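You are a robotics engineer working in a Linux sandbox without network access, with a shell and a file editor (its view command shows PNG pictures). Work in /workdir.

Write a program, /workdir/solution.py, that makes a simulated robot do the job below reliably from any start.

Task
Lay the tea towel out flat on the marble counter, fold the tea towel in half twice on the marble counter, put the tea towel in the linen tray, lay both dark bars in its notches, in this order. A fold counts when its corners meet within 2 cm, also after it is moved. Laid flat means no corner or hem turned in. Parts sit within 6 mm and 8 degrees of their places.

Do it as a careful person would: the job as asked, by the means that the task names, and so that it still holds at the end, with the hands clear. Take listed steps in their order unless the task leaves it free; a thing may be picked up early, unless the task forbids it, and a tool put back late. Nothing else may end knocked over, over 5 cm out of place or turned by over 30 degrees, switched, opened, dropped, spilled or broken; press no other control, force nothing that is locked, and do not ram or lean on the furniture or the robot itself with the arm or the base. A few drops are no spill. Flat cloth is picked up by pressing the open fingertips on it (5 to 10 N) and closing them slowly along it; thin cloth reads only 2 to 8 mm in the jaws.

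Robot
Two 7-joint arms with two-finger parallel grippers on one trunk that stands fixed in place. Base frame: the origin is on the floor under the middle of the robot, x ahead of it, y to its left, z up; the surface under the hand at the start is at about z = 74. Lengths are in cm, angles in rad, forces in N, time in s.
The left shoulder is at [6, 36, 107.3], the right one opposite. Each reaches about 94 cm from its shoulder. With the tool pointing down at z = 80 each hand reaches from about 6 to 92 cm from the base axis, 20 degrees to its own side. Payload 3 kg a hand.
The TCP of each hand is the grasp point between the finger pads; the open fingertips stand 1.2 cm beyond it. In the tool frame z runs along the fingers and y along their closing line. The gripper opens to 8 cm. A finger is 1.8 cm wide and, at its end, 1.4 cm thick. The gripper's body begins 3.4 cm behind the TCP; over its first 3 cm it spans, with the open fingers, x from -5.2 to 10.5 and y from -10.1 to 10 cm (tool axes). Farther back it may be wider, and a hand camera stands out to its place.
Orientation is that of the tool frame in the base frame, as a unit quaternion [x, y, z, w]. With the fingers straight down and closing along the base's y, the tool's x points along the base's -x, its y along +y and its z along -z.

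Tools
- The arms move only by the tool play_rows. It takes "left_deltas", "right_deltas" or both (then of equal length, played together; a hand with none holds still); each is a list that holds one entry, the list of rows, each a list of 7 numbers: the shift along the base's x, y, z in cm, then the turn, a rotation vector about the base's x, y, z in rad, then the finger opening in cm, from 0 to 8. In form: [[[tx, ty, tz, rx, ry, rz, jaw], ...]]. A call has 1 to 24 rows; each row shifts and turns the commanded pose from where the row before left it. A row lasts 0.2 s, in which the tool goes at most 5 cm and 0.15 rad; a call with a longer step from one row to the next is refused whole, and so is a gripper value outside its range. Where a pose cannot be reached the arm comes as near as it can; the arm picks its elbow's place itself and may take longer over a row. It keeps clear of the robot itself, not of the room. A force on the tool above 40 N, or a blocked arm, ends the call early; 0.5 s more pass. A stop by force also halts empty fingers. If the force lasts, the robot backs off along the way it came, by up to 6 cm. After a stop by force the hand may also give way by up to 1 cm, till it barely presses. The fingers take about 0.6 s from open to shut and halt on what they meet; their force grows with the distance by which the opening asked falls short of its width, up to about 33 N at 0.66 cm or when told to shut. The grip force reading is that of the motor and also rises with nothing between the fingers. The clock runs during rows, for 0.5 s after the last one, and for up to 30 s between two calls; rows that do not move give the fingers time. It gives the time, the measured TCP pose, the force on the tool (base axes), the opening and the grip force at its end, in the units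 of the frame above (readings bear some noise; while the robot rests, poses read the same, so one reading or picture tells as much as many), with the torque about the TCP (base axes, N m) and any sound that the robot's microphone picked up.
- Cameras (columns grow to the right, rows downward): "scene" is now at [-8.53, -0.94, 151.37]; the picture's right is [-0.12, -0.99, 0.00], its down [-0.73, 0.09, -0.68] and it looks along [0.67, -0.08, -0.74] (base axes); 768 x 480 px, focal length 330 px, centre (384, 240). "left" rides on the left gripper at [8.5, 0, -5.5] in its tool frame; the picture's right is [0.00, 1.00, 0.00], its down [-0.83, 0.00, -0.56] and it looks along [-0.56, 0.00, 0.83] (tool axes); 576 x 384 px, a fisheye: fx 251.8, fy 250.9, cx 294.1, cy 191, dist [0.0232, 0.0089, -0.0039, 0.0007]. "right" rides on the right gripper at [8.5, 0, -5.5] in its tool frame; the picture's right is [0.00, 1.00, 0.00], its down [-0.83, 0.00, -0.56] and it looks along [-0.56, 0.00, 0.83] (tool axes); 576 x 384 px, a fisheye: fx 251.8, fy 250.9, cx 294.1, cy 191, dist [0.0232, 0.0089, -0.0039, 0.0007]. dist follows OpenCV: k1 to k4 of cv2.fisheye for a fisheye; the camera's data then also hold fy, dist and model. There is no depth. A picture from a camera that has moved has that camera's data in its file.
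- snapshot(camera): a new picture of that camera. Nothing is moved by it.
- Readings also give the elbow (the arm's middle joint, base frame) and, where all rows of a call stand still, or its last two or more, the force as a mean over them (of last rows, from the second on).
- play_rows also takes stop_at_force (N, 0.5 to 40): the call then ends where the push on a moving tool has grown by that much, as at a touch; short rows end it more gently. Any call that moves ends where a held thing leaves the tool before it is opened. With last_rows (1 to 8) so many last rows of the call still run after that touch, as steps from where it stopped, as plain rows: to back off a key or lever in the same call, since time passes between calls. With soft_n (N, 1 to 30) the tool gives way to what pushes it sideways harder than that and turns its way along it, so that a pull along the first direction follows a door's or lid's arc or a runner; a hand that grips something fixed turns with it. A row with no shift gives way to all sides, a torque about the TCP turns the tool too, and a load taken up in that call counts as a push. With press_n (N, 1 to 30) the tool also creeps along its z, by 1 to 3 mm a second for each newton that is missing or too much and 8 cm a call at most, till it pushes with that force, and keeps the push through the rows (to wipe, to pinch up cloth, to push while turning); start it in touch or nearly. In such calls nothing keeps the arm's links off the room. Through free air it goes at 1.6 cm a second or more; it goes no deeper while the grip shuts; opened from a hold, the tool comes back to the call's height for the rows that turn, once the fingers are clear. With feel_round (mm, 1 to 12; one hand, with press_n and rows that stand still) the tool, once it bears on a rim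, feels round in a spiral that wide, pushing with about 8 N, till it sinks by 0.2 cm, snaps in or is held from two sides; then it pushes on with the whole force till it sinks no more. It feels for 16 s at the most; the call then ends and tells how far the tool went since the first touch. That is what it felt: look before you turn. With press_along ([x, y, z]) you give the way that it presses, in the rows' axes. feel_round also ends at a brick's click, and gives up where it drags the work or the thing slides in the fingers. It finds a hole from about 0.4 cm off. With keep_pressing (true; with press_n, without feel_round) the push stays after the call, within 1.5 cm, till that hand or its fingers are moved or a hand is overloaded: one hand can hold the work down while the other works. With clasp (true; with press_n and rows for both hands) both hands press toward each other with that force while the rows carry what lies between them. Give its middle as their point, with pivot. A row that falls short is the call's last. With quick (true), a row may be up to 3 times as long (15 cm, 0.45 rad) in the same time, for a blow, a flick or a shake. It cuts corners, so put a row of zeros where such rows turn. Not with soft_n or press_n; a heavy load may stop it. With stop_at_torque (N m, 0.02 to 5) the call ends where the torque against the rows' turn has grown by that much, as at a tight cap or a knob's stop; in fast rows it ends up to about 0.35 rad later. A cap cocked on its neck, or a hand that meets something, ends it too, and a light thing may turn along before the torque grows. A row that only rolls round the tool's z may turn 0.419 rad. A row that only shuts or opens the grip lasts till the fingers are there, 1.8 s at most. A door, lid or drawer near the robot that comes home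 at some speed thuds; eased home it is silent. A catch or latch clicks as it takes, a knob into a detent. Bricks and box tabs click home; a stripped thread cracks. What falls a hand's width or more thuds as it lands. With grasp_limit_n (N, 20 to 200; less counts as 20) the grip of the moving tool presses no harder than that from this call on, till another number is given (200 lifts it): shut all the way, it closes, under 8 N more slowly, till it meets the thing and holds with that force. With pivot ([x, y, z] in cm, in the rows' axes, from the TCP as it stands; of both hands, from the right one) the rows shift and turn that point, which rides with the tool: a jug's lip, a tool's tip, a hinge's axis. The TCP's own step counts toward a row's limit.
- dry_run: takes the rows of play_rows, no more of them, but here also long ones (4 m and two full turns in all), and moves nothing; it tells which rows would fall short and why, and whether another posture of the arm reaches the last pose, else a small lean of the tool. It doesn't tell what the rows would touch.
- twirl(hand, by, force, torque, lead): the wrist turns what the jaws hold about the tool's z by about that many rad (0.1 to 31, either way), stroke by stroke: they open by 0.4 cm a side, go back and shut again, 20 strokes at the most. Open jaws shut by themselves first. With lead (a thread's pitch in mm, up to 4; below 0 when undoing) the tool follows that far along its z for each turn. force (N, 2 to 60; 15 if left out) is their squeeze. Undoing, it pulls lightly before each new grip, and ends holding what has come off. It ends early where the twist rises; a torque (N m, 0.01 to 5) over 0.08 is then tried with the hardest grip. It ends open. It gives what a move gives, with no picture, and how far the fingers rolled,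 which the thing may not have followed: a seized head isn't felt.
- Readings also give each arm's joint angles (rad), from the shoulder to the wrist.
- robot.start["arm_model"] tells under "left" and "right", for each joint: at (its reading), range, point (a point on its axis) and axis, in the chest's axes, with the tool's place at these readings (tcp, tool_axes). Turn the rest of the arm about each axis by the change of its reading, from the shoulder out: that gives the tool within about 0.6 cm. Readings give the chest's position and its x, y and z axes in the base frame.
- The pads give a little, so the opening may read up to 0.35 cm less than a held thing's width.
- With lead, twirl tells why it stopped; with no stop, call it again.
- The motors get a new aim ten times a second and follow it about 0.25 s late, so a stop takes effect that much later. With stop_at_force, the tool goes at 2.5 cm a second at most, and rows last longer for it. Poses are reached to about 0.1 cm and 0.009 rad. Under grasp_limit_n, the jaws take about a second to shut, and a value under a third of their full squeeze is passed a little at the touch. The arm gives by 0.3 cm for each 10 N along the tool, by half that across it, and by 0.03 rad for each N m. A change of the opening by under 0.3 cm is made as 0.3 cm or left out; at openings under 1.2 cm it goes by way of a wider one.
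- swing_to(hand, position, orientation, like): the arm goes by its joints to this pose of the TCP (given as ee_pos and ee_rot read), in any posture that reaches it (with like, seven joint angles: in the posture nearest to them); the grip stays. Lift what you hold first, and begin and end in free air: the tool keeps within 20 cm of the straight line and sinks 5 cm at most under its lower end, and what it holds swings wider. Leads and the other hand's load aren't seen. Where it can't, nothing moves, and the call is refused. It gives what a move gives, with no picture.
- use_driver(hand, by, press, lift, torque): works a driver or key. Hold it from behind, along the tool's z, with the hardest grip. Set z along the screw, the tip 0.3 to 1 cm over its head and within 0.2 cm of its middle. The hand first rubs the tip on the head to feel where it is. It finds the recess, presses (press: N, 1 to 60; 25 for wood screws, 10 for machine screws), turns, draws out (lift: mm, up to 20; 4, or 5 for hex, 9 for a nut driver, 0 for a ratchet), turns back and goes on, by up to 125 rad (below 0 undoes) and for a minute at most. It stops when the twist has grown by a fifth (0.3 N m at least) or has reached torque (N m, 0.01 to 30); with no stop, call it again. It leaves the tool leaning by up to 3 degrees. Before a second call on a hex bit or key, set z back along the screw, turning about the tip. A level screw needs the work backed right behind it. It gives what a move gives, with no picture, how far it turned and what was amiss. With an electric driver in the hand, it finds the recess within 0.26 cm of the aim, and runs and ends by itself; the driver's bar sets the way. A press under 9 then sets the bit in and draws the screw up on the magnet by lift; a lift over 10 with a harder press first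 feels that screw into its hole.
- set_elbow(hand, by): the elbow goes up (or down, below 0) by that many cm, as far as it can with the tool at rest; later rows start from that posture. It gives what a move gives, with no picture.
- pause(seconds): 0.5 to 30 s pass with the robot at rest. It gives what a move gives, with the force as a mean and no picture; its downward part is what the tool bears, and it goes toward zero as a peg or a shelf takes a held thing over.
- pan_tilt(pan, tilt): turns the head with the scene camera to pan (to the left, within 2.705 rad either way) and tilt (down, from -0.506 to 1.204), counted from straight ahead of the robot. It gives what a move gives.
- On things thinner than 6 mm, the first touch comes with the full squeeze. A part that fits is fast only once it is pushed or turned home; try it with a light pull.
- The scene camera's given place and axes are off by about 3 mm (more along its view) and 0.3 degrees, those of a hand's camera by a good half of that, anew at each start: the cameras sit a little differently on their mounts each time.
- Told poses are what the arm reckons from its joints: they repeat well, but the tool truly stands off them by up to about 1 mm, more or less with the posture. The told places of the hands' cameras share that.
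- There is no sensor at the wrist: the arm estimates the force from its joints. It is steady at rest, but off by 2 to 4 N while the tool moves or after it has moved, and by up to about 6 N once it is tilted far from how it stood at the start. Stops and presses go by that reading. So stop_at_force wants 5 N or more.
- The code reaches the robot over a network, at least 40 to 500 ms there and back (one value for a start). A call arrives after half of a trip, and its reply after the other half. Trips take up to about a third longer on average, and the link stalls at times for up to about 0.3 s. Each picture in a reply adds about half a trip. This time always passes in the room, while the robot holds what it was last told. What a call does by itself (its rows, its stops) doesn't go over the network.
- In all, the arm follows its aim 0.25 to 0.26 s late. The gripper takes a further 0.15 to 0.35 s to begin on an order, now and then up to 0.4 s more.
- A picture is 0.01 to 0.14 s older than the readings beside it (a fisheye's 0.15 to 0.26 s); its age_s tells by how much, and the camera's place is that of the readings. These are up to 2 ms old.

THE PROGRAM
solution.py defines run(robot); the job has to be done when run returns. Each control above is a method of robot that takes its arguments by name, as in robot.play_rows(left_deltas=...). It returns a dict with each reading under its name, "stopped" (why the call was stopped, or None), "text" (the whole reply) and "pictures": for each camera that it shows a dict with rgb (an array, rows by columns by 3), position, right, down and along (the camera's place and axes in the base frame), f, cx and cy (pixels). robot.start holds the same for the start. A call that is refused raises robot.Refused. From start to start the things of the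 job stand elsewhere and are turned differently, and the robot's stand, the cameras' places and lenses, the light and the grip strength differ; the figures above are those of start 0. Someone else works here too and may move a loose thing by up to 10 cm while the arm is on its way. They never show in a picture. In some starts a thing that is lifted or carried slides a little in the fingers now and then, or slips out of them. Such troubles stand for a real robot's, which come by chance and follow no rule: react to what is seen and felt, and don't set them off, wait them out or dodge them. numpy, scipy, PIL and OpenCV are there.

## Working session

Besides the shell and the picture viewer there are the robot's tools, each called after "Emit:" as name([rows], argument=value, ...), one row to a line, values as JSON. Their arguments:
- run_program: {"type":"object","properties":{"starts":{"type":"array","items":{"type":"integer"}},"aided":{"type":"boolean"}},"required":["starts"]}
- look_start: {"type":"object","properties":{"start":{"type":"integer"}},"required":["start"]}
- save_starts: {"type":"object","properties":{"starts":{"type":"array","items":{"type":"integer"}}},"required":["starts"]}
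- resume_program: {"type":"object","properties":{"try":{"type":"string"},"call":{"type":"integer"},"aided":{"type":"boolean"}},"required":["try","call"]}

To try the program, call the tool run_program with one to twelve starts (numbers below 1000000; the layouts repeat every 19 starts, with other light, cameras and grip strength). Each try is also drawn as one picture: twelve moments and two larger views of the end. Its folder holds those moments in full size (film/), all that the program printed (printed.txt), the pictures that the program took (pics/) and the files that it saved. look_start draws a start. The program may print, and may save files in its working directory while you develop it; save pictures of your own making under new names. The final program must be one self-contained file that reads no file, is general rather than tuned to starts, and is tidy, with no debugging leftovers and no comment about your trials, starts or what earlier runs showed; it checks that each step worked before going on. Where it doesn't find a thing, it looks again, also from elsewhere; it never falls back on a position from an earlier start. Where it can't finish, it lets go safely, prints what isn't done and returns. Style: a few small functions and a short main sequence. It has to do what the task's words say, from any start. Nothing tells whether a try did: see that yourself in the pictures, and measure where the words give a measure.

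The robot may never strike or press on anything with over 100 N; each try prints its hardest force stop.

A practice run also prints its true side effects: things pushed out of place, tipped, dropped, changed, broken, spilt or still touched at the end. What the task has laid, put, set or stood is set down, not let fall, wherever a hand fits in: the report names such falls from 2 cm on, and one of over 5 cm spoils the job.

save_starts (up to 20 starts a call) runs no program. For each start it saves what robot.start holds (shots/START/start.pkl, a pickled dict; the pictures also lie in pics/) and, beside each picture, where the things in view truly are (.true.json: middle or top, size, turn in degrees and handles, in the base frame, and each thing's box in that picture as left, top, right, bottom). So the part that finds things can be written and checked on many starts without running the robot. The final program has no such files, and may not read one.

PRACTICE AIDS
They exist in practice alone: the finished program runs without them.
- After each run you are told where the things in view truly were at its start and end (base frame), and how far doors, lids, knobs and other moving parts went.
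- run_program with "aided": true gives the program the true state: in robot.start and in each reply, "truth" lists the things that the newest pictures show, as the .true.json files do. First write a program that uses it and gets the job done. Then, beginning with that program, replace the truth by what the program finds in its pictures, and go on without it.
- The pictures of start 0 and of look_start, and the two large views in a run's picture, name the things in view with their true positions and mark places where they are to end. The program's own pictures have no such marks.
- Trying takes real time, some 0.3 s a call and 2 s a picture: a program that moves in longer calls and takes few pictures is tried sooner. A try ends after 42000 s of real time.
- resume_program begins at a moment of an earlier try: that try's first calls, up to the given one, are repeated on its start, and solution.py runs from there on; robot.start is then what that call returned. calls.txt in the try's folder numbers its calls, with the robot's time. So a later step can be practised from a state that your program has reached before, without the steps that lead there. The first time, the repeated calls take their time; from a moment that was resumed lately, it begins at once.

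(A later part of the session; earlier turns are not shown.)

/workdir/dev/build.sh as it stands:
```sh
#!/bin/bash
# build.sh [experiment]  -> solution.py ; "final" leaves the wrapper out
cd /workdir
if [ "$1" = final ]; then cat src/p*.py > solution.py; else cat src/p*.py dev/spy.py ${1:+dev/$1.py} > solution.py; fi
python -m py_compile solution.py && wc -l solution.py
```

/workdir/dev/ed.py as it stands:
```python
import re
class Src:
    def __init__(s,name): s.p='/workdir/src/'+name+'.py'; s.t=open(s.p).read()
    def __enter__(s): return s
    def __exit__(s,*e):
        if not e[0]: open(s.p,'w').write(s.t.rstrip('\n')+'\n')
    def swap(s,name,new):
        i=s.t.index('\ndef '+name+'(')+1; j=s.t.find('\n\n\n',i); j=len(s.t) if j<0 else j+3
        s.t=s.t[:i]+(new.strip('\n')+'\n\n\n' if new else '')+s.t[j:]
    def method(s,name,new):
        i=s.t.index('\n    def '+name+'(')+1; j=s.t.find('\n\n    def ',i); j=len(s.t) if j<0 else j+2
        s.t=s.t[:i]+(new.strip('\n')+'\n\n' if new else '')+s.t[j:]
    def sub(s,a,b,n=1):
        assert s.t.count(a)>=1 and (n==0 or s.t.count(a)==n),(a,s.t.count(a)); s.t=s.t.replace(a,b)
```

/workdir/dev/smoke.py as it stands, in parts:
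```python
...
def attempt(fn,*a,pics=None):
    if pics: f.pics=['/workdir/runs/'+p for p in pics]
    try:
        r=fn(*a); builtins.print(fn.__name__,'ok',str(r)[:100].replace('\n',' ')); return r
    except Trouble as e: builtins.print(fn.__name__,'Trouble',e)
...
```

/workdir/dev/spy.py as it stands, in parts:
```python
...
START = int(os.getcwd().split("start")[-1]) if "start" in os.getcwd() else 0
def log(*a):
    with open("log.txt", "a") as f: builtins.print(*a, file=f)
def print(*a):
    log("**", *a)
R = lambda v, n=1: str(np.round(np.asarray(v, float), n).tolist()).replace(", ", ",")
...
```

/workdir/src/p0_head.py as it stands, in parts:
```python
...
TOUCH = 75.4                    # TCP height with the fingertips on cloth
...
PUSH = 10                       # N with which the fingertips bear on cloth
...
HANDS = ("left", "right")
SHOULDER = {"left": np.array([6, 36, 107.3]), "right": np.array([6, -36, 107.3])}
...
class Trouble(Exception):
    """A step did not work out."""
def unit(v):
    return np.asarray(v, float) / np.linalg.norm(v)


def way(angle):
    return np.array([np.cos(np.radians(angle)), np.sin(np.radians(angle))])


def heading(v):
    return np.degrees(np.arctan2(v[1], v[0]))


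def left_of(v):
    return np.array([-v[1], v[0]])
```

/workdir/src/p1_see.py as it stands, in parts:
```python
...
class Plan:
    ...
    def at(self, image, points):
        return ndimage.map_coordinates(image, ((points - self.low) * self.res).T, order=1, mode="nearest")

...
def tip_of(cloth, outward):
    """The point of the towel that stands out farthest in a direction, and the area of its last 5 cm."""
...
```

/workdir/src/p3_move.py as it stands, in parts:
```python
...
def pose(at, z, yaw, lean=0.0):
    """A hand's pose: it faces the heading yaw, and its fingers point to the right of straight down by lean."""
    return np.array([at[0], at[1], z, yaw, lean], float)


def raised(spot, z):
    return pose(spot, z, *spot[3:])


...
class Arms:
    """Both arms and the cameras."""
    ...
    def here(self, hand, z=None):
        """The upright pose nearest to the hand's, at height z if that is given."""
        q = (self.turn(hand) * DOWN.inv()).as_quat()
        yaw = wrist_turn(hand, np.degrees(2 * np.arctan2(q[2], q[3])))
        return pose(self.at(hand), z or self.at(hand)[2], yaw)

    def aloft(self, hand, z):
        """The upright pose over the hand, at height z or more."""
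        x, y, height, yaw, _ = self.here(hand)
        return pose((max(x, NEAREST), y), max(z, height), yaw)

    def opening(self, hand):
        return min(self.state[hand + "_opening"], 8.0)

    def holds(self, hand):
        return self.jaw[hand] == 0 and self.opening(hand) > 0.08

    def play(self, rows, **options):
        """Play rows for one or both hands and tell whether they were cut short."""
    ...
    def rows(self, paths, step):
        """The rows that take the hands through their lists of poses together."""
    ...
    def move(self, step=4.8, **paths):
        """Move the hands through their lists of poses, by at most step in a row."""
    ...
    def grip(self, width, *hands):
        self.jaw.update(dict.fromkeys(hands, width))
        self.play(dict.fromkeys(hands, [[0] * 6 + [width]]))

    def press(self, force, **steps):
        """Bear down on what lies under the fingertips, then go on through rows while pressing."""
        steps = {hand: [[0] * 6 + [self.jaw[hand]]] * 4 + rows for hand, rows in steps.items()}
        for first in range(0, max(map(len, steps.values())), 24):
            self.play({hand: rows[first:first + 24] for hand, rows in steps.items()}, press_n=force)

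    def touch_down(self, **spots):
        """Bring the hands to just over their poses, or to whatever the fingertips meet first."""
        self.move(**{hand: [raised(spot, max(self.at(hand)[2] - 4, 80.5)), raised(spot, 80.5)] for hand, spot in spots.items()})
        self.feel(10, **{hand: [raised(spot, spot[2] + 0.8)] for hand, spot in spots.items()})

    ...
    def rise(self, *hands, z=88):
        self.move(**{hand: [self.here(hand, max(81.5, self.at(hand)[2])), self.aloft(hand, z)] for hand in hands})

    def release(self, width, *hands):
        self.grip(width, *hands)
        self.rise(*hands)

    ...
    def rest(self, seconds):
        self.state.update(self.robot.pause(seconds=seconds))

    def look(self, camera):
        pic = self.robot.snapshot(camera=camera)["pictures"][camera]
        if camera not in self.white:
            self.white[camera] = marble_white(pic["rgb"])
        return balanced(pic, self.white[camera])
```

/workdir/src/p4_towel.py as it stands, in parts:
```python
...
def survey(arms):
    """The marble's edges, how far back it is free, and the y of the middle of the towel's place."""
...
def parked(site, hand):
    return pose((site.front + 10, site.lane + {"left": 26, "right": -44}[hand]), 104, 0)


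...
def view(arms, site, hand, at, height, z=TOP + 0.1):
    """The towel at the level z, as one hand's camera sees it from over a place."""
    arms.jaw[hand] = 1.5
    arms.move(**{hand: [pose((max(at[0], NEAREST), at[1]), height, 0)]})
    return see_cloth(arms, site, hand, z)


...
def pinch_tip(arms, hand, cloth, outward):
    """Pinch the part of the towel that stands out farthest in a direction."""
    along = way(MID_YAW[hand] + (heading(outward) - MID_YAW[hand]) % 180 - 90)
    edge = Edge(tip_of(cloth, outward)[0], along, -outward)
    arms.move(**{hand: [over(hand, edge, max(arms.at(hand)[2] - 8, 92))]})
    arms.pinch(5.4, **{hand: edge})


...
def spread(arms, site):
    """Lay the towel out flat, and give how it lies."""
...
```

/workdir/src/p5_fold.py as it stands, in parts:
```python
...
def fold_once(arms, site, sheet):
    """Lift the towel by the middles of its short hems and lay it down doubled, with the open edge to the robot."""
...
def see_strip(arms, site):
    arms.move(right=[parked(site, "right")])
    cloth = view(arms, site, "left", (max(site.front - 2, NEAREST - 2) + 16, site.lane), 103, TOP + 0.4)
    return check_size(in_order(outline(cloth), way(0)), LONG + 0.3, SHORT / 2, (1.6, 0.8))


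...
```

Emit:
run_program(starts=[9,28,47], aided=true)

```text
start 9: the program ran to its end; ended at 97 s after 49 calls; force stops 2, the hardest at 74 N; side effects: none; picture: runs/048_start9/film.png
truly, at the start (base frame, cm): tea towel middle [51.8, 35.2, 76.2], its own corners [[35.4, 32.4, 74.1], [49.0, 28.6, 74.1], [62.5, 42.7, 74.1], [57.3, 38.6, 77.5]], 21% lying open; marble counter top [64.9, 1.0, 74.0], turned 90.0 degrees; linen tray top [63.5, -37.0, 74.8], turned -90.0 degrees; dark bar middle [39.1, -29.6, 74.8], turned -92.0 degrees; dark bar middle [45.3, -44.2, 74.8], turned -96.0 degrees; linen tray middle [63.5, -37.0, 76.3], turned -90.0 degrees; mailer leaflet middle [77.1, 3.1, 88.7], turned -77.0 degrees; hopper lid middle [70.5, -58.3, 74.7], turned -90.0 degrees; copper hopper middle [60.5, -62.8, 76.3], turned -90.0 degrees; grounds drawer middle [46.4, -62.8, 76.3], turned -90.0 degrees
truly, at the end (base frame, cm): tea towel middle [45.2, 31.0, 75.5], its own corners [[39.4, 19.5, 74.1], [44.8, 23.0, 74.2], [62.8, 41.0, 74.1], [49.5, 37.4, 74.9]], 26% lying open; marble counter top [64.9, 1.0, 74.0], turned 90.0 degrees; linen tray top [63.5, -37.0, 74.8], turned -90.0 degrees; dark bar middle [39.1, -29.6, 74.8], turned -92.0 degrees; dark bar middle [45.3, -44.2, 74.8], turned -96.0 degrees; linen tray middle [63.5, -37.0, 76.3], turned -90.0 degrees; wing nut middle [45.0, 57.5, 75.2], turned -120.0 degrees; mailer leaflet middle [77.1, 3.1, 88.7], turned -77.0 degrees; grounds drawer middle [46.4, -62.8, 76.3], turned -90.0 degrees; copper hopper middle [60.5, -62.8, 76.3], turned -90.0 degrees; thick washer middle [56.5, 58.5, 74.4], turned -90.0 degrees
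truly, parts that move: blue mailer front wall turns from 90 (shut) to 0 (open) degrees: 0 at the start, 0 to 0 on the way, 0 at the end

start 28: the program ran to its end; ended at 116 s after 47 calls; force stops 2, the hardest at 77 N; side effects: none; picture: runs/048_start28/film.png
truly, at the start (base frame, cm): tea towel middle [51.8, 35.2, 76.2], its own corners [[35.4, 32.4, 74.1], [49.0, 28.6, 74.1], [62.5, 42.7, 74.1], [57.3, 38.6, 77.5]], 21% lying open; marble counter top [64.9, 1.0, 74.0], turned 90.0 degrees; linen tray top [63.5, -37.0, 74.8], turned -90.0 degrees; dark bar middle [39.1, -29.6, 74.8], turned -92.0 degrees; dark bar middle [45.3, -44.2, 74.8], turned -96.0 degrees; mailer leaflet middle [77.1, 3.1, 88.7], turned -77.0 degrees; linen tray middle [63.5, -37.0, 76.3], turned -90.0 degrees
truly, at the end (base frame, cm): tea towel middle [43.3, 33.1, 75.1], its own corners [[33.6, 29.9, 64.9], [39.9, 23.8, 74.2], [63.0, 39.5, 74.1], [48.7, 37.8, 75.3]], 29% lying open; marble counter top [64.9, 1.0, 74.0], turned 90.0 degrees; linen tray top [63.5, -37.0, 74.8], turned -90.0 degrees; dark bar middle [39.1, -29.6, 74.8], turned -92.0 degrees; dark bar middle [45.3, -44.2, 74.8], turned -96.0 degrees; linen tray middle [63.5, -37.0, 76.3], turned -90.0 degrees; wing nut middle [45.0, 57.5, 75.2], turned -120.0 degrees; mailer leaflet middle [77.1, 3.1, 88.7], turned -77.0 degrees; grounds drawer middle [46.4, -62.8, 76.3], turned -90.0 degrees; copper hopper middle [60.5, -62.8, 76.3], turned -90.0 degrees; thick washer middle [56.5, 58.5, 74.4], turned -90.0 degrees
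truly, parts that move: blue mailer front wall turns from 90 (shut) to 0 (open) degrees: 0 at the start, 0 to 0 on the way, 0 at the end

start 47: the program did not end by itself; ended at 2 s after 1 calls; force stops 0; side effects: none; picture: runs/048_start47/film.png
truly, at the start (base frame, cm): tea towel middle [51.8, 35.2, 76.2], its own corners [[35.4, 32.4, 74.1], [49.0, 28.6, 74.1], [62.5, 42.7, 74.1], [57.4, 38.5, 77.5]], 21% lying open; marble counter top [64.9, 1.0, 74.0], turned 90.0 degrees; linen tray top [63.5, -37.0, 74.8], turned -90.0 degrees; dark bar middle [39.1, -29.6, 74.8], turned -92.0 degrees; dark bar middle [45.3, -44.2, 74.8], turned -96.0 degrees; linen tray middle [63.5, -37.0, 76.3], turned -90.0 degrees; mailer leaflet middle [77.1, 3.1, 88.7], turned -77.0 degrees; hopper lid middle [70.5, -58.3, 74.7], turned -90.0 degrees; copper hopper middle [60.5, -62.8, 76.3], turned -90.0 degrees; grounds drawer middle [46.4, -62.8, 76.3], turned -90.0 degrees
truly, at the end (base frame, cm): tea towel middle [51.8, 35.2, 76.2], its own corners [[35.4, 32.4, 74.1], [49.0, 28.6, 74.1], [62.5, 42.7, 74.1], [57.4, 38.5, 77.5]], 21% lying open; marble counter top [64.9, 1.0, 74.0], turned 90.0 degrees; linen tray top [63.5, -37.0, 74.8], turned -90.0 degrees; dark bar middle [39.1, -29.6, 74.8], turned -92.0 degrees; dark bar middle [45.3, -44.2, 74.8], turned -96.0 degrees; linen tray middle [63.5, -37.0, 76.3], turned -90.0 degrees; mailer leaflet middle [77.1, 3.1, 88.7], turned -77.0 degrees; grounds drawer middle [46.4, -62.8, 76.3], turned -90.0 degrees; copper hopper middle [60.5, -62.8, 76.3], turned -90.0 degrees
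```

```bash
cd /workdir && for s in 9 28; do echo == $s; grep "   J\|STOP" runs/048_start$s/log.txt | cut -c1-200; done; cat runs/048_start47/printed.txt runs/048_start47/log.txt runs/048_start47/calls.txt
```

```text
== 9
   J hover [-0.09,-0.09,-0.13,2.77,-0.02,0.46,-0.19] [11.3,37.5,139.5] 
   J down [-0.14,0.34,-0.04,2.7,0.13,0.09,-0.3] [24.2,38.8,134.3] 
   J pressed [-0.24,0.32,0.03,2.88,0.13,-0.06,-0.35] [23.3,40.0,134.7] 
   J risen [-0.1,-0.19,-0.16,2.87,-0.05,0.6,-0.21] [7.8,37.5,139.9] 
   J hover [0.07,-0.11,0.05,2.8,0.0,0.46,0.11] [10.6,35.3,139.6] 
   J down [0.09,0.33,0.02,2.75,-0.03,0.07,0.14] [23.9,34.3,134.6] 
   J pressed [0.18,0.29,-0.06,2.91,-0.03,-0.06,0.14] [22.8,33.5,135.2] 
   J risen [0.03,-0.2,0.08,2.86,0.04,0.64,0.07] [7.8,35.3,139.9] 
   J hover [0.08,-0.2,0.15,2.85,0.06,0.64,0.18] [7.7,34.6,139.9] 
   J down [0.15,0.28,0.01,2.88,-0.21,-0.02,0.36] [22.4,33.5,135.5] 
15 [30] press L[40.1,29.1,75.4] F[0,0,6] o0.0 STOP stopped in row 10 (left hand): the force on the tool passed its limit 
   J pressed [0.15,0.33,-0.0,2.82,-0.2,-0.01,0.35] [23.8,33.3,134.5] stopped in row 10 (left hand): the force on the tool passed its limit at 54 N (the readings are from after the stop); the commanded
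   J risen [-0.0,-0.18,0.22,2.86,0.08,0.5,0.14] [8.3,34.2,139.8] 
   J hover [0.02,-0.21,-0.02,2.86,-0.01,0.65,-1.04] [7.6,36.2,139.9] 
   J down [0.01,0.27,-0.0,2.9,0.02,-0.03,-1.06] [22.5,35.9,135.5] 
   J pressed [0.01,0.3,-0.0,2.9,0.02,-0.06,-1.06] [23.1,35.9,135.1] 
   J risen [0.0,-0.19,-0.01,2.86,0.0,0.64,-1.05] [8.0,36.1,139.9] 
   J hover [0.17,-0.2,-0.08,2.85,-0.04,0.65,-1.98] [7.9,36.3,139.9] 
   J down [0.11,0.27,0.02,2.9,0.12,-0.03,-2.08] [22.3,34.1,135.5] 
25 [52] press L[38.4,33.0,75.8] F[0,0,4] o1.35 STOP stopped in row 10 (left hand): the held thing left the tool; the comma
   J pressed [0.11,0.3,0.02,2.9,0.11,-0.07,-2.09] [23.0,34.0,135.1] stopped in row 10 (left hand): the held thing left the tool; the commanded pose is now the measured one
26 [53] rise>move L[38.4,33.0,75.8] F[0,0,3] o1.35 STOP stopped in row 1 (left hand): the held thing left the tool; the comman
   J trouble [0.11,0.3,0.02,2.9,0.11,-0.07,-2.09] [23.0,34.0,135.1] stopped in row 1 (left hand): the held thing left the tool; the commanded pose is now the measured one
   J hover [0.18,-0.18,-0.0,2.85,0.01,0.53,-1.4] [8.5,35.6,139.9] 
   J down [0.18,0.29,-0.01,2.84,-0.02,0.01,-1.38] [22.7,33.0,135.2] 
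   J pressed [0.18,0.32,-0.0,2.83,-0.03,-0.01,-1.37] [23.4,33.0,134.8] 
32 [64] rise>move L[40.0,30.0,78.9] F[0,0,0] o1.32 STOP stopped in row 2 (left hand): the held thing left the tool; the comman
   J trouble [0.16,0.18,0.01,2.87,-0.03,0.1,-1.37] [19.4,33.8,137.0] stopped in row 2 (left hand): the held thing left the tool; the commanded pose is now the measured one
   J hover [0.14,-0.14,0.03,2.83,0.01,0.46,-1.41] [9.6,35.2,139.8] 
   J down [0.15,0.31,0.0,2.78,-0.04,0.05,-1.37] [23.3,33.4,134.9] 
   J pressed [0.15,0.33,0.0,2.77,-0.05,0.04,-1.37] [23.8,33.3,134.5] 
38 [76] rise>move L[42.0,30.0,81.9] F[0,-1,1] o0.66 STOP stopped in row 3 (left hand): the held thing left the tool; the comman
   J trouble [0.11,0.08,0.05,2.83,-0.02,0.23,-1.39] [16.7,34.4,138.1] stopped in row 3 (left hand): the held thing left the tool; the commanded pose is now the measured one
   J hover [0.11,-0.09,0.05,2.77,0.01,0.46,-1.42] [11.3,35.0,139.5] 
   J down [0.12,0.33,0.02,2.72,-0.06,0.09,-1.37] [23.9,33.6,134.5] 
43 [86] press L[44.1,30.1,75.8] F[0,0,3] o1.41 STOP stopped in row 10 (left hand): the held thing left the tool; the comma
   J pressed [0.12,0.35,0.01,2.72,-0.06,0.07,-1.37] [24.4,33.6,134.2] stopped in row 10 (left hand): the held thing left the tool; the commanded pose is now the measured one
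   J risen [0.07,-0.09,0.09,2.78,0.02,0.45,-1.43] [11.2,34.9,139.5] 
   J hover [0.08,-0.18,0.43,2.85,0.16,0.49,0.36] [7.4,32.4,139.7] 
   J down [0.27,0.31,0.07,2.79,-0.52,0.04,0.86] [22.8,30.7,134.8] 
48 [95] press L[38.3,20.0,75.2] F[2,-1,1] o0.99 STOP stopped in row 7 (left hand): the force on the tool passed its limit a
   J pressed [0.28,0.36,0.05,2.76,-0.52,0.04,0.85] [23.9,30.4,134.1] stopped in row 7 (left hand): the force on the tool passed its limit at 74 N (the readings are from after the stop); the commanded 
   J risen [-0.02,-0.19,0.53,2.86,0.22,0.46,0.31] [7.2,31.8,139.7] 
== 28
   J hover [-0.05,-0.04,-0.15,2.67,-0.05,0.65,-0.16] [12.9,37.6,139.2] 
   J down [-0.08,0.34,-0.11,2.63,0.02,0.3,-0.2] [24.2,38.3,134.3] 
   J pressed [-0.11,0.3,-0.11,2.82,0.02,0.15,-0.24] [22.9,38.8,135.1] 
   J risen [-0.07,-0.13,-0.18,2.76,-0.07,0.79,-0.18] [10.0,37.7,139.7] 
   J hover [0.1,-0.07,0.01,2.7,0.02,0.65,0.1] [12.0,35.3,139.4] 
   J down [0.1,0.32,0.01,2.66,0.04,0.29,0.08] [23.7,34.1,134.6] 
   J pressed [0.12,0.26,0.0,2.84,0.03,0.17,0.09] [22.1,34.1,135.6] 
   J risen [0.06,-0.13,0.05,2.77,0.04,0.82,0.07] [9.9,35.4,139.7] 
   J hover [0.1,-0.13,0.11,2.75,0.05,0.81,0.16] [10.0,34.7,139.7] 
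   J down [0.13,0.26,0.07,2.82,0.03,0.2,0.18] [22.0,33.3,135.7] 
15 [35] press L[39.0,29.0,75.5] F[1,-1,5] o0.0 STOP stopped in row 8 (left hand): the force on the tool passed its limit a
   J pressed [0.14,0.3,0.06,2.78,0.02,0.18,0.18] [23.0,33.1,135.0] stopped in row 8 (left hand): the force on the tool passed its limit at 60 N (the readings are from after the stop); the commanded po
   J risen [0.11,-0.13,0.09,2.76,0.06,0.74,0.15] [10.0,34.8,139.7] 
   J hover [0.08,-0.13,-0.08,2.76,-0.02,0.82,-1.03] [10.0,36.3,139.7] 
   J down [0.04,0.26,-0.03,2.83,0.07,0.19,-1.1] [22.1,35.5,135.7] 
   J pressed [0.06,0.28,-0.04,2.83,0.06,0.17,-1.08] [22.5,35.3,135.5] 
21 [50] rise>move L[38.1,36.0,81.1] F[2,0,0] o1.38 STOP stopped in row 3 (left hand): the held thing left the tool; the comman
   J trouble [0.07,0.05,-0.06,2.86,0.01,0.38,-1.05] [15.8,35.9,138.4] stopped in row 3 (left hand): the held thing left the tool; the commanded pose is now the measured one
   J hover [0.18,-0.13,-0.09,2.76,-0.01,0.82,-2.0] [10.0,36.0,139.7] 
   J down [0.14,0.26,-0.03,2.83,0.14,0.2,-2.12] [21.8,33.9,135.8] 
   J pressed [0.16,0.27,-0.04,2.83,0.13,0.18,-2.1] [22.2,33.8,135.6] 
   J risen [0.18,-0.13,-0.1,2.76,0.0,0.82,-2.0] [10.3,36.0,139.7] 
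   J hover [0.18,-0.12,-0.02,2.76,0.03,0.7,-1.43] [10.3,35.3,139.7] 
   J down [0.17,0.29,0.01,2.76,0.1,0.23,-1.49] [22.6,33.0,135.3] 
   J pressed [0.17,0.3,0.01,2.76,0.1,0.22,-1.49] [22.9,33.0,135.1] 
   J risen [0.17,-0.12,-0.0,2.76,0.03,0.7,-1.42] [10.4,35.3,139.7] 
   J hover [0.17,-0.09,-0.01,2.74,0.04,0.64,-1.45] [11.2,35.2,139.5] 
   J down [0.16,0.31,0.01,2.7,0.08,0.26,-1.48] [23.3,33.2,134.9] 
36 [88] press L[42.2,30.0,75.9] F[1,-1,4] o1.19 STOP stopped in row 10 (left hand): the held thing left the tool; the comma
   J pressed [0.15,0.32,0.01,2.7,0.08,0.25,-1.48] [23.5,33.2,134.7] stopped in row 10 (left hand): the held thing left the tool; the commanded pose is now the measured one
   J risen [0.15,-0.09,0.0,2.74,0.04,0.63,-1.44] [11.2,35.2,139.5] 
   J hover [0.15,-0.05,0.0,2.68,0.04,0.64,-1.45] [12.6,35.0,139.3] 
   J down [0.14,0.33,0.02,2.65,0.05,0.3,-1.47] [23.9,33.3,134.5] 
41 [102] press L[44.0,29.9,75.8] F[0,0,4] o1.3 STOP stopped in row 10 (left hand): the held thing left the tool; the comma
   J pressed [0.14,0.35,0.02,2.64,0.05,0.3,-1.46] [24.3,33.3,134.2] stopped in row 10 (left hand): the held thing left the tool; the commanded pose is now the measured one
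   J risen [0.13,-0.05,0.02,2.68,0.04,0.64,-1.44] [12.6,34.9,139.3] 
   J hover [0.2,-0.13,0.27,2.77,0.16,0.65,0.33] [9.2,33.1,139.7] 
   J down [0.23,0.3,0.2,2.75,0.0,0.23,0.43] [22.3,30.6,135.1] 
46 [114] press L[37.7,20.1,75.4] F[2,-2,1] o0.97 STOP stopped in row 7 (left hand): the force on the tool passed its limit a
   J pressed [0.24,0.33,0.18,2.73,-0.01,0.21,0.43] [23.2,30.3,134.5] stopped in row 7 (left hand): the force on the tool passed its limit at 77 N (the readings are from after the stop); the commanded 
   J risen [0.18,-0.13,0.28,2.77,0.16,0.64,0.33] [9.5,33.0,139.6] 
1 [1] move R[50.0,-30.0,103.9] F[0,0,1] o8.0
      T [[35.4,32.4,74.1],[49.0,28.6,74.1],[62.5,42.7,74.1],[57.4,38.5,77.5]] 0.21 80.4
      B [39.1,-29.6,74.8,-92.0,0.0] [45.3,-44.2,74.8,-96.0,0.0]
      Y [63.5,-37.0,76.3,-90.0]
1 1.4 s play_rows
```

```bash
cd /workdir && cat > dev/c2.py <<'E'
import re
def trial(robot):
    arms = Arms(robot)
    def tell(tag):
        s = arms.state; log("   J", tag, R(s["left_joint angles"], 2), R(s["left_elbow"]), R(s["left_ee_pos"]), re.findall(r"at \d+ N", s["stopped"] or ""))
    arms.move(right=[pose((50, -30), 104, 0)])
    elbow = [0, -3, -8][(START // 19) % 3]
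    for name, a, b, jaw, force in (("out", (38, 19), (43, 19), 0, 10), ("out5", (38, 19), (43, 19), 0, 5), ("side", (38, 22), (38, 16), 0, 10), ("in", (43, 19), (38, 19), 0, 10),
                                   ("out43", (43, 17), (48, 17), 0, 10), ("out48", (48, 14), (53, 14), 0, 10), ("out55", (55, 10), (60, 10), 0, 10),
                                   ("sweep", (39, 19), 1, 4.8, 10), ("sym", (39, 19), 0, 4.8, 10), ("sweep6", (39, 19), 1, 4.8, 6)):
        try:
            arms.jaw["left"] = jaw
            start = pose(a, TOUCH, -90 * bool(jaw))
            arms.move(left=[raised(start, 88)])
            if elbow and arms.state["left_elbow"][2] > 139.5 + elbow: arms.state.update(robot.set_elbow(hand="left", by=elbow)); tell("elbow")
            arms.touch_down(left=start)
            if jaw: arms.press(force, left=[[0.28 * b] + [0] * 5 + [w] for w in (4.2, 3.6, 3, 2.4, 1.8, 1.4)]); arms.jaw["left"] = 1.4
            else: arms.press(force, **arms.rows({"left": [pose(b, arms.at("left")[2], 0)]}, 0.6))
            tell(name)
            arms.rise("left")
        except Trouble as t:
            tell("trouble")
            with suppress(Trouble): arms.rise("left")
E
dev/build.sh c2
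```

```text
1307 solution.py
```

Emit:
run_program(starts=[9,28,47], aided=true)

```text
start 9: the program ran to its end; ended at 86 s after 51 calls; force stops 6, the hardest at 67 N; side effects: none; picture: runs/049_start9/film.png
truly, at the start (base frame, cm): tea towel middle [51.8, 35.2, 76.2], its own corners [[35.4, 32.4, 74.1], [49.0, 28.6, 74.1], [62.5, 42.7, 74.1], [57.3, 38.6, 77.5]], 21% lying open; marble counter top [64.9, 1.0, 74.0], turned 90.0 degrees; linen tray top [63.5, -37.0, 74.8], turned -90.0 degrees; dark bar middle [39.1, -29.6, 74.8], turned -92.0 degrees; dark bar middle [45.3, -44.2, 74.8], turned -96.0 degrees; linen tray middle [63.5, -37.0, 76.3], turned -90.0 degrees; mailer leaflet middle [77.1, 3.1, 88.7], turned -77.0 degrees; hopper lid middle [70.5, -58.3, 74.7], turned -90.0 degrees; copper hopper middle [60.5, -62.8, 76.3], turned -90.0 degrees; grounds drawer middle [46.4, -62.8, 76.3], turned -90.0 degrees
truly, at the end (base frame, cm): tea towel middle [51.8, 35.2, 76.2], its own corners [[35.4, 32.4, 74.1], [49.0, 28.6, 74.1], [62.5, 42.7, 74.1], [57.3, 38.6, 77.5]], 21% lying open; marble counter top [64.9, 1.0, 74.0], turned 90.0 degrees; linen tray top [63.5, -37.0, 74.8], turned -90.0 degrees; dark bar middle [39.1, -29.6, 74.8], turned -92.0 degrees; dark bar middle [45.3, -44.2, 74.8], turned -96.0 degrees; linen tray middle [63.5, -37.0, 76.3], turned -90.0 degrees; mailer leaflet middle [77.1, 3.1, 88.7], turned -77.0 degrees; wing nut middle [45.0, 57.5, 75.2], turned -120.0 degrees; grounds drawer middle [46.4, -62.8, 76.3], turned -90.0 degrees; copper hopper middle [60.5, -62.8, 76.3], turned -90.0 degrees; thick washer middle [56.5, 58.5, 74.4], turned -90.0 degrees
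truly, parts that move: blue mailer front wall turns from 90 (shut) to 0 (open) degrees: 0 at the start, 0 to 0 on the way, 0 at the end; blue mailer right front ear turns from 90 (shut) to 0 (open) degrees: -0 at the start, -0 to -0 on the way, -0 at the end; blue mailer right outer wall turns from 90 (shut) to 0 (open) degrees: -0 at the start, -0 to -0 on the way, -0 at the end

start 28: the program ran to its end; ended at 105 s after 54 calls; force stops 9, the hardest at 134 N; side effects: none; picture: runs/049_start28/film.png
truly, at the start (base frame, cm): tea towel middle [51.8, 35.2, 76.2], its own corners [[35.4, 32.4, 74.1], [49.0, 28.6, 74.1], [62.5, 42.7, 74.1], [57.3, 38.6, 77.5]], 21% lying open; marble counter top [64.9, 1.0, 74.0], turned 90.0 degrees; linen tray top [63.5, -37.0, 74.8], turned -90.0 degrees; dark bar middle [39.1, -29.6, 74.8], turned -92.0 degrees; dark bar middle [45.3, -44.2, 74.8], turned -96.0 degrees; mailer leaflet middle [77.1, 3.1, 88.7], turned -77.0 degrees; linen tray middle [63.5, -37.0, 76.3], turned -90.0 degrees
truly, at the end (base frame, cm): tea towel middle [51.8, 35.2, 76.2], its own corners [[35.4, 32.4, 74.1], [49.0, 28.6, 74.1], [62.5, 42.7, 74.1], [57.3, 38.6, 77.5]], 21% lying open; marble counter top [64.9, 1.0, 74.0], turned 90.0 degrees; linen tray top [63.5, -37.0, 74.8], turned -90.0 degrees; dark bar middle [39.1, -29.6, 74.8], turned -92.0 degrees; dark bar middle [45.3, -44.2, 74.8], turned -96.0 degrees; linen tray middle [63.5, -37.0, 76.3], turned -90.0 degrees; mailer leaflet middle [77.1, 3.1, 88.7], turned -77.0 degrees; wing nut middle [45.0, 57.5, 75.2], turned -120.0 degrees; grounds drawer middle [46.4, -62.8, 76.3], turned -90.0 degrees; copper hopper middle [60.5, -62.8, 76.3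], turned -90.0 degrees; thick washer middle [56.5, 58.5, 74.4], turned -90.0 degrees
truly, parts that move: blue mailer front wall turns from 90 (shut) to 0 (open) degrees: 0 at the start, 0 to 0 on the way, 0 at the end; blue mailer right front ear turns from 90 (shut) to 0 (open) degrees: -0 at the start, -0 to -0 on the way, -0 at the end; blue mailer right outer wall turns from 90 (shut) to 0 (open) degrees: -0 at the start, -0 to -0 on the way, -0 at the end

start 47: the program ran to its end; ended at 110 s after 54 calls; force stops 4, the hardest at 64 N; side effects: none; picture: runs/049_start47/film.png
truly, at the start (base frame, cm): tea towel middle [51.8, 35.2, 76.2], its own corners [[35.4, 32.4, 74.1], [49.0, 28.6, 74.1], [62.5, 42.7, 74.1], [57.4, 38.5, 77.5]], 21% lying open; marble counter top [64.9, 1.0, 74.0], turned 90.0 degrees; linen tray top [63.5, -37.0, 74.8], turned -90.0 degrees; dark bar middle [39.1, -29.6, 74.8], turned -92.0 degrees; dark bar middle [45.3, -44.2, 74.8], turned -96.0 degrees; linen tray middle [63.5, -37.0, 76.3], turned -90.0 degrees; mailer leaflet middle [77.1, 3.1, 88.7], turned -77.0 degrees; hopper lid middle [70.5, -58.3, 74.7], turned -90.0 degrees; copper hopper middle [60.5, -62.8, 76.3], turned -90.0 degrees; grounds drawer middle [46.4, -62.8, 76.3], turned -90.0 degrees
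truly, at the end (base frame, cm): tea towel middle [51.8, 35.2, 76.2], its own corners [[35.4, 32.4, 74.1], [49.0, 28.6, 74.1], [62.5, 42.7, 74.1], [57.4, 38.5, 77.5]], 21% lying open; marble counter top [64.9, 1.0, 74.0], turned 90.0 degrees; linen tray top [63.5, -37.0, 74.8], turned -90.0 degrees; dark bar middle [39.1, -29.6, 74.8], turned -92.0 degrees; dark bar middle [45.3, -44.2, 74.8], turned -96.0 degrees; linen tray middle [63.5, -37.0, 76.3], turned -90.0 degrees; mailer leaflet middle [77.1, 3.1, 88.7], turned -77.0 degrees; wing nut middle [45.0, 57.5, 75.2], turned -120.0 degrees; grounds drawer middle [46.4, -62.8, 76.3], turned -90.0 degrees; copper hopper middle [60.5, -62.8, 76.3], turned -90.0 degrees; thick washer middle [56.5, 58.5, 74.4], turned -90.0 degrees
truly, parts that move: blue mailer front wall turns from 90 (shut) to 0 (open) degrees: 0 at the start, 0 to 0 on the way, 0 at the end; blue mailer right front ear turns from 90 (shut) to 0 (open) degrees: -0 at the start, -0 to -0 on the way, -0 at the end; blue mailer right outer wall turns from 90 (shut) to 0 (open) degrees: -0 at the start, -0 to -0 on the way, -0 at the end
```

```bash
cd /workdir && for s in 9 28 47; do echo == $s; grep "   J\|\*\*" runs/049_start$s/log.txt | cut -c1-200; done
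```

```text
== 9
   J out [0.39,0.35,0.03,2.76,-0.27,0.03,0.68] [23.1,28.7,134.2] [38.5,19.0,75.4] ['at 58 N']
   J out5 [0.27,0.39,0.09,2.66,-0.35,0.1,0.71] [24.6,30.0,133.4] [41.7,19.0,75.2] ['at 40 N']
   J side [0.32,0.34,0.0,2.79,-0.43,0.0,0.75] [23.4,30.3,134.3] [37.9,21.6,75.3] ['at 43 N']
   J in [0.34,0.36,0.02,2.75,-0.5,0.02,0.87] [23.7,29.5,134.0] [38.4,19.0,75.3] []
   J out43 [0.17,0.43,0.2,2.57,-0.46,0.17,0.8] [25.9,30.9,132.7] [43.7,17.0,75.2] ['at 40 N']
   J out48 [0.15,0.52,0.25,2.37,-0.46,0.29,0.8] [28.2,30.7,130.6] [49.7,14.0,75.3] ['at 67 N']
   J out55 [0.15,0.64,0.29,2.12,-0.43,0.43,0.78] [30.6,29.8,127.8] [55.3,9.9,75.3] ['at 40 N']
   J sweep [0.08,0.4,0.21,2.66,-0.74,0.12,-0.56] [25.5,32.6,133.3] [40.5,19.0,75.2] []
   J sym [0.09,0.39,0.2,2.69,-0.8,0.1,-0.5] [25.2,32.6,133.5] [39.2,19.1,75.3] []
   J sweep6 [-0.0,0.41,0.28,2.65,-0.81,0.14,-0.51] [25.8,33.8,133.2] [40.8,19.2,75.4] []
== 28
   J elbow [-0.67,-0.43,1.32,2.8,0.79,0.61,-0.06] [2.1,22.7,136.9] [38.0,19.0,88.0] []
   J out [-1.66,-0.54,2.42,2.63,1.32,0.36,-0.47] [13.4,15.1,131.3] [38.3,19.0,75.2] ['at 134 N']
   J elbow [-0.74,-0.57,1.42,2.77,0.95,0.71,-0.16] [-0.3,19.1,134.5] [38.0,18.9,88.0] []
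   J out5 [-1.48,-0.66,2.25,2.61,1.44,0.5,-0.52] [10.2,12.0,129.0] [38.8,19.0,75.2] ['at 40 N']
   J side [-1.54,-0.61,2.28,2.66,1.45,0.46,-0.61] [11.7,13.3,130.1] [38.0,22.0,75.3] ['at 40 N']
   J in [-1.66,-0.65,2.33,2.52,1.29,0.47,-0.48] [14.2,13.1,129.1] [43.0,19.0,75.2] ['at 40 N']
   J out43 [-1.66,-0.66,2.34,2.48,1.24,0.48,-0.41] [14.1,12.7,128.7] [43.8,17.0,75.2] ['at 60 N']
   J out48 [-1.71,-0.74,2.35,2.33,1.15,0.55,-0.31] [15.5,11.6,126.8] [48.2,14.0,75.2] ['at 62 N']
   J out55 [-1.82,-0.88,2.35,2.05,1.04,0.68,-0.18] [18.7,10.3,123.0] [55.7,10.0,75.2] ['at 47 N']
   J elbow [-0.77,-0.48,1.41,2.76,0.85,0.65,-1.69] [2.2,20.9,136.0] [39.0,18.9,88.0] []
   J sweep [-1.57,-0.63,2.31,2.58,1.36,0.47,-2.06] [12.2,12.9,129.5] [40.3,19.0,75.2] ['at 60 N']
   J sym [-1.56,-0.61,2.32,2.61,1.38,0.44,-2.08] [11.8,13.3,130.0] [39.0,18.9,75.2] ['at 40 N']
   J sweep6 [-1.62,-0.62,2.33,2.57,1.32,0.45,-2.05] [13.1,13.4,129.8] [40.7,19.0,75.2] []
== 47
   J elbow [-0.78,-0.71,1.47,2.76,1.09,0.83,-0.26] [-2.4,16.0,131.8] [38.0,19.0,88.0] []
   J out [-1.32,-0.79,2.13,2.62,1.53,0.65,-0.54] [6.4,9.5,126.4] [38.3,18.9,75.2] ['at 64 N']
   J elbow [-0.83,-0.98,1.51,2.73,1.25,1.06,-0.35] [-5.5,11.3,125.3] [38.1,19.0,88.0] []
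   J out5 [-1.29,-1.08,2.0,2.5,1.59,0.93,-0.55] [5.0,5.5,119.0] [43.0,19.1,75.3] []
   J side [-1.13,-1.02,2.02,2.58,1.61,0.87,-0.45] [0.4,6.8,120.8] [38.1,16.3,75.2] []
   J in [-1.21,-0.94,2.05,2.62,1.62,0.78,-0.55] [3.0,7.5,122.9] [38.4,19.0,75.2] []
   J out43 [-1.36,-0.95,2.08,2.47,1.5,0.79,-0.49] [7.1,7.1,122.4] [43.2,17.1,75.2] ['at 43 N']
   J out48 [-1.47,-1.0,2.1,2.29,1.4,0.82,-0.4] [10.3,6.6,120.9] [48.4,13.8,75.2] ['at 40 N']
   J out55 [-1.63,-1.08,2.13,2.04,1.29,0.89,-0.28] [14.6,6.5,118.4] [55.3,9.9,75.2] ['at 40 N']
   J elbow [-0.86,-0.88,1.52,2.71,1.19,0.97,-1.9] [-3.4,12.4,127.8] [39.0,18.9,88.1] []
   J sweep [-1.28,-0.96,2.05,2.56,1.57,0.82,-2.12] [4.9,7.0,122.2] [40.6,19.0,75.2] []
   J sym [-1.24,-0.94,2.05,2.6,1.59,0.79,-2.11] [3.9,7.4,122.9] [39.0,19.0,75.2] []
   J sweep6 [-1.3,-0.93,2.06,2.56,1.56,0.78,-2.11] [5.5,7.3,122.9] [40.7,18.9,75.2] []
```

```bash
cd /workdir && python3 - <<'E'
import sys; sys.path.insert(0,'dev')
from ed import Src
with Src('p3_move') as s:
    s.sub("            while excess > 1:\n", "            while excess > 1 and count < 200:\n")
    s.method('press','''
    def press(self, force, **steps):
        """Bear down on what lies under the fingertips, then go on through rows while pressing.

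        The push is lighter near the shoulder, where the arm is stiff and a sliding fingertip judders.
        """
        reach = min(np.linalg.norm((self.at(hand) - SHOULDER[hand])[:2]) for hand in steps)
        force = min(force, max(6.0, float(reach) / 2 - 12))
        steps = {hand: [[0] * 6 + [self.jaw[hand]]] * 4 + rows for hand, rows in steps.items()}
        for first in range(0, max(map(len, steps.values())), 24):
            self.play({hand: rows[first:first + 24] for hand, rows in steps.items()}, press_n=force)
''')
with Src('p4_towel') as s:
    s.swap('put_down','''
def put_down(arms, site):
    """Lower what cloth the hands hold on to the counter, and take them clear."""
    laden = {hand: arms.aloft(hand, 88) for hand in HANDS
             if arms.holds(hand) and (arms.at(hand)[2] > 82 or arms.at(hand)[0] < site.front)}
    idle = [hand for hand in HANDS if hand not in laden]
    if idle:
        with suppress(Trouble):
            arms.release(4, *idle)
            arms.move(**{hand: [parked(site, hand)] for hand in idle})
    if laden:
        shift = site.lane - np.mean([start[1] for start in laden.values()])
        with suppress(Trouble):
            arms.move(step=3, **{hand: [start] + [pose((site.front + 14, start[1] + shift), z, start[3]) for z in (start[2], 81)]
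                                 for hand, start in laden.items()})
        with suppress(Trouble):
            arms.release(4, *laden)
''')
    s.swap('trail','''
def trail(arms, site, path):
    """Hang the towel from the left hand and draw it along the counter, so that its lowest corner trails behind.

    The path holds points (y, z), with y counted from where it ends. The towel hangs free at the second one.
    """
    x, end = site.front + 13, min(site.left - 4, site.lane + 28)
    spots = [pose((x, end + y), z, -90) for y, z in path]
    arms.move(left=[pose((x, arms.at("left")[1]), 104, arms.here("left")[3]), *spots[:2]], right=[parked(site, "right")] * 3)
    arms.rest(1)
    arms.move(step=3, left=spots[2:])
''')
    s.swap('pinch_tail','''
def pinch_tail(arms, site):
    """Trail the towel, lower down if it hangs short, and pinch its end with the right hand."""
    for path in (((-39, 138), (-54, 136), (-50, 132), (-21, 122), (0, 101)),
                 ((-25, 118), (-40, 114), (-37, 107), (-18, 94), (0, 80))):
        trail(arms, site, path)
        head = arms.at("left")[1]
        cloth = view(arms, site, "right", (site.front + 11, head - 42), 102)
        if head - tip_of(cloth, way(-90))[0][1] > 22:
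            return pinch_tip(arms, "right", cloth, way(-90))
    raise Trouble("the towel does not trail")
''')
    s.sub("    trail(arms, site)\n    pinch_tail","    pinch_tail")
with Src('p5_fold') as s:
    s.sub("(x + 5, 90.5), (x + 12, 87), (x + 17, 81), (x + 19.5, 77.2), (x + 23, 77)))",
          "(x + 5, 90.5), (x + 12, 87, -10), (x + 17, 81, -25),\n                                  (x + 19.5, 77.9, -25), (x + 23, 77.8, -25)))")
E
cat > dev/f5.py <<'E'
TRIES, ROUNDS = 1, 6
#        outer face, width, tilt, sweep (1: inner finger static, 0: symmetric, -1: outer static)
V = {"A": (-2, 5.3, 0, 1), "B": (-1.5, 4.8, 3.5, 1), "C": (-1.5, 4.8, 8, 1), "D": (0.9, 3.8, 0, 1), "E": (1.4, 4.4, 0, 0), "F": (-0.5, 4.4, 3, -1)}
def TT(robot): return np.array([t for t in robot.truth if t["name"] == "tea towel"][0]["own_corners"])
def trial(robot):
    arms = Arms(robot); site = survey(arms)
    try:
        fold_once(arms, site, spread(arms, site))
    except Trouble as trouble:
        return print("Not done:", trouble)
    S = {"left": 1, "right": -1}
    for n in range(4):
        name = "ABCDEF"[(START + n) % 6]; outer, w, tilt, sweep = V[name]
        try:
            try: strip = see_strip(arms, site)
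            except Trouble: return print("bad strip")
            T = TT(robot); K = {"left": np.argsort(T[:, 1])[2:], "right": np.argsort(T[:, 1])[:2]}
            top = {h: K[h][np.argmin(K[h] if TOPLOW(T) else -K[h])] for h in HANDS}
            start = {h: near + 8.5 * unit(far - near) for h, (near, far) in zip(HANDS, (strip[[0, 3]], strip[[1, 2]]))}
            across = left_of(unit(strip[1] - strip[0])); inward = {h: -S[h] * left_of(across) for h in HANDS}
            at = lambda h, d, z, t=0: pose(start[h] + d * inward[h], z, heading(across), S[h] * t)
            arms.jaw.update(left=w, right=w)
            arms.move(**{h: [at(h, outer + w / 2, 88, tilt)] for h in HANDS})
            arms.touch_down(**{h: at(h, outer + w / 2, TOUCH + 0.06 * tilt, tilt) for h in HANDS})
            widths, step = np.linspace(w, 1.4, round((w - 1.4) / 0.6) + 1, retstep=True)
            arms.press(PUSH, **{h: [[*inward[h] * -step / 2 * sweep, 0, 0, 0, 0, j] for j in widths[1:]] for h in HANDS})
            arms.grip(0, *HANDS); o = [arms.opening(h) for h in HANDS]
            d = {h: (arms.at(h)[:2] - start[h]) @ inward[h] for h in HANDS}
            with suppress(Trouble): arms.move(step=2.5, **{h: [at(h, d[h] + 3, 80), at(h, d[h] + 5, 84)] for h in HANDS})
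            U = TT(robot)
            for i, h in enumerate(HANDS):
                k = sorted(K[h]); log(f"   V {name} n{n} {h} k{k} y {R(S[h] * (T[k, 1] - T[k, 1].mean()))} x {R(T[k, 0] - T[k, 0].mean())} o {o[i]} {arms.opening(h)} z {R(U[k, 2] - 74)} moved {R(S[h] * (T[k, 1] - U[k, 1]))} d {d[h]:.1f}")
            arms.look("left"); arms.look("right")
            with suppress(Trouble): arms.move(step=2, **{h: [at(h, d[h] + 3, 80), at(h, d[h], 76.6)] for h in HANDS})
            arms.release(7, *HANDS)
        except Trouble as trouble:
            return print("Not done:", trouble)
def TOPLOW(T): return True
E
dev/build.sh f5; cat dev/smoke2.py | head -30
```

```text
1337 solution.py
s=open('/workdir/dev/smoke.py').read()
exec(s[:s.index("for h in HANDS: arms.white")]); exec(s[s.index("def attempt"):s.index("a='016_start10")])
shake=lambda arms:None
f.pics=['/workdir/shots/10/pics/000_left']
shape=np.zeros((42,2)); shape[0]=(65,14); shape[6]=(0.5,22.5); shape[1]=(17.5,0)
sh=Sheet(lambda p,q:(np.polynomial.legendre.legvander2d(np.divide(p,22.5),np.divide(q,17.5),(6,5))@shape).squeeze(),.05,.2)
attempt(smooth,arms,site,sh); attempt(square_up,arms,site,sh); attempt(in_place,site,sh); attempt(fold_once,arms,site,sh); attempt(lay_flat,arms,site); attempt(lay_diagonal,arms,site)
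attempt(draw_in,arms,site,'left',Corner(np.array([45.,30]),way(-90),way(0),0))
cl=attempt(overview,arms,site)
attempt(spread_by_hem,arms,site,cl,sh); attempt(spread_by_corner,arms,site,cl); attempt(pinch_flap,arms,site,cl); attempt(fetch_towel,arms,site,cl); attempt(trail,arms,site); attempt(pinch_tail,arms,site); attempt(survey,arms)
attempt(lay_in_tray,arms,Pose(np.array([73.,-37]),0),-1)
```

```bash
cd /workdir && python3 - <<'E'
s=open('dev/f5.py').read()
s=s.replace("        fold_once(arms, site, spread(arms, site))\n","        sheet = spread(arms, site); near = set(np.argsort(TT(robot)[:, 0])[:2].tolist()); fold_once(arms, site, sheet)\n")
s=s.replace("            top = {h: K[h][np.argmin(K[h] if TOPLOW(T) else -K[h])] for h in HANDS}\n","")
s=s.replace("k = sorted(K[h]); log(f\"   V {name} n{n} {h} k{k} y {R(S[h] * (T[k, 1] - T[k, 1].mean()))} x {R(T[k, 0] - T[k, 0].mean())}","k = sorted(K[h].tolist(), key=lambda i: i in near); log(f\"   V {name} n{n} {h[0]} lowout {S[h] * (T[k[0], 1] - T[k[1], 1]):.1f} dx {T[k[1], 0] - T[k[0], 0]:.1f}")
s=s.replace("def TOPLOW(T): return True\n","")
open('dev/f5.py','w').write(s)
s=open('dev/smoke2.py').read().replace("attempt(trail,arms,site); ","attempt(put_down,arms,site); ")
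open('dev/smoke2.py','w').write(s)
E
dev/build.sh final; python3 dev/smoke2.py 2>&1 | tail -22; dev/build.sh f5
```

```text
1239 solution.py
Traceback (most recent call last):
  File "/workdir/dev/smoke2.py", line 2, in <module>
    exec(s[:s.index("for h in HANDS: arms.white")]); exec(s[s.index("def attempt"):s.index("a='016_start10")])
    ~~~~^^^^^^^^^^^^^^^^^^^^^^^^^^^^^^^^^^^^^^^^^^^
  File "<string>", line 25, in <module>
NameError: name 'Spy' is not defined
1335 solution.py
```

```bash
cd /workdir && python3 dev/smoke2.py 2>&1 | tail -22 | cut -c1-150
```

```text
smooth ok None
square_up ok None
in_place ok True
fold_once ok None
lay_flat ok None
lay_diagonal ok None
draw_in ok Corner(at=array([49., 30.]), long=array([ 6.123234e-17, -1.000000e+00]), short=array([1., 0.]), misf
overview ok <__main__.Cloth object at 0x7efd28e1b4d0>
spread_by_hem ok False
spread_by_corner Trouble the towel does not trail
pinch_flap ok None
fetch_towel Trouble the towel has to come back to its place
put_down ok None
pinch_tail Trouble the towel does not trail
g ok Site(front=45.25, left=34.125, back=90.25, lane=np.float64(8.0))
lay_in_tray ok None
```

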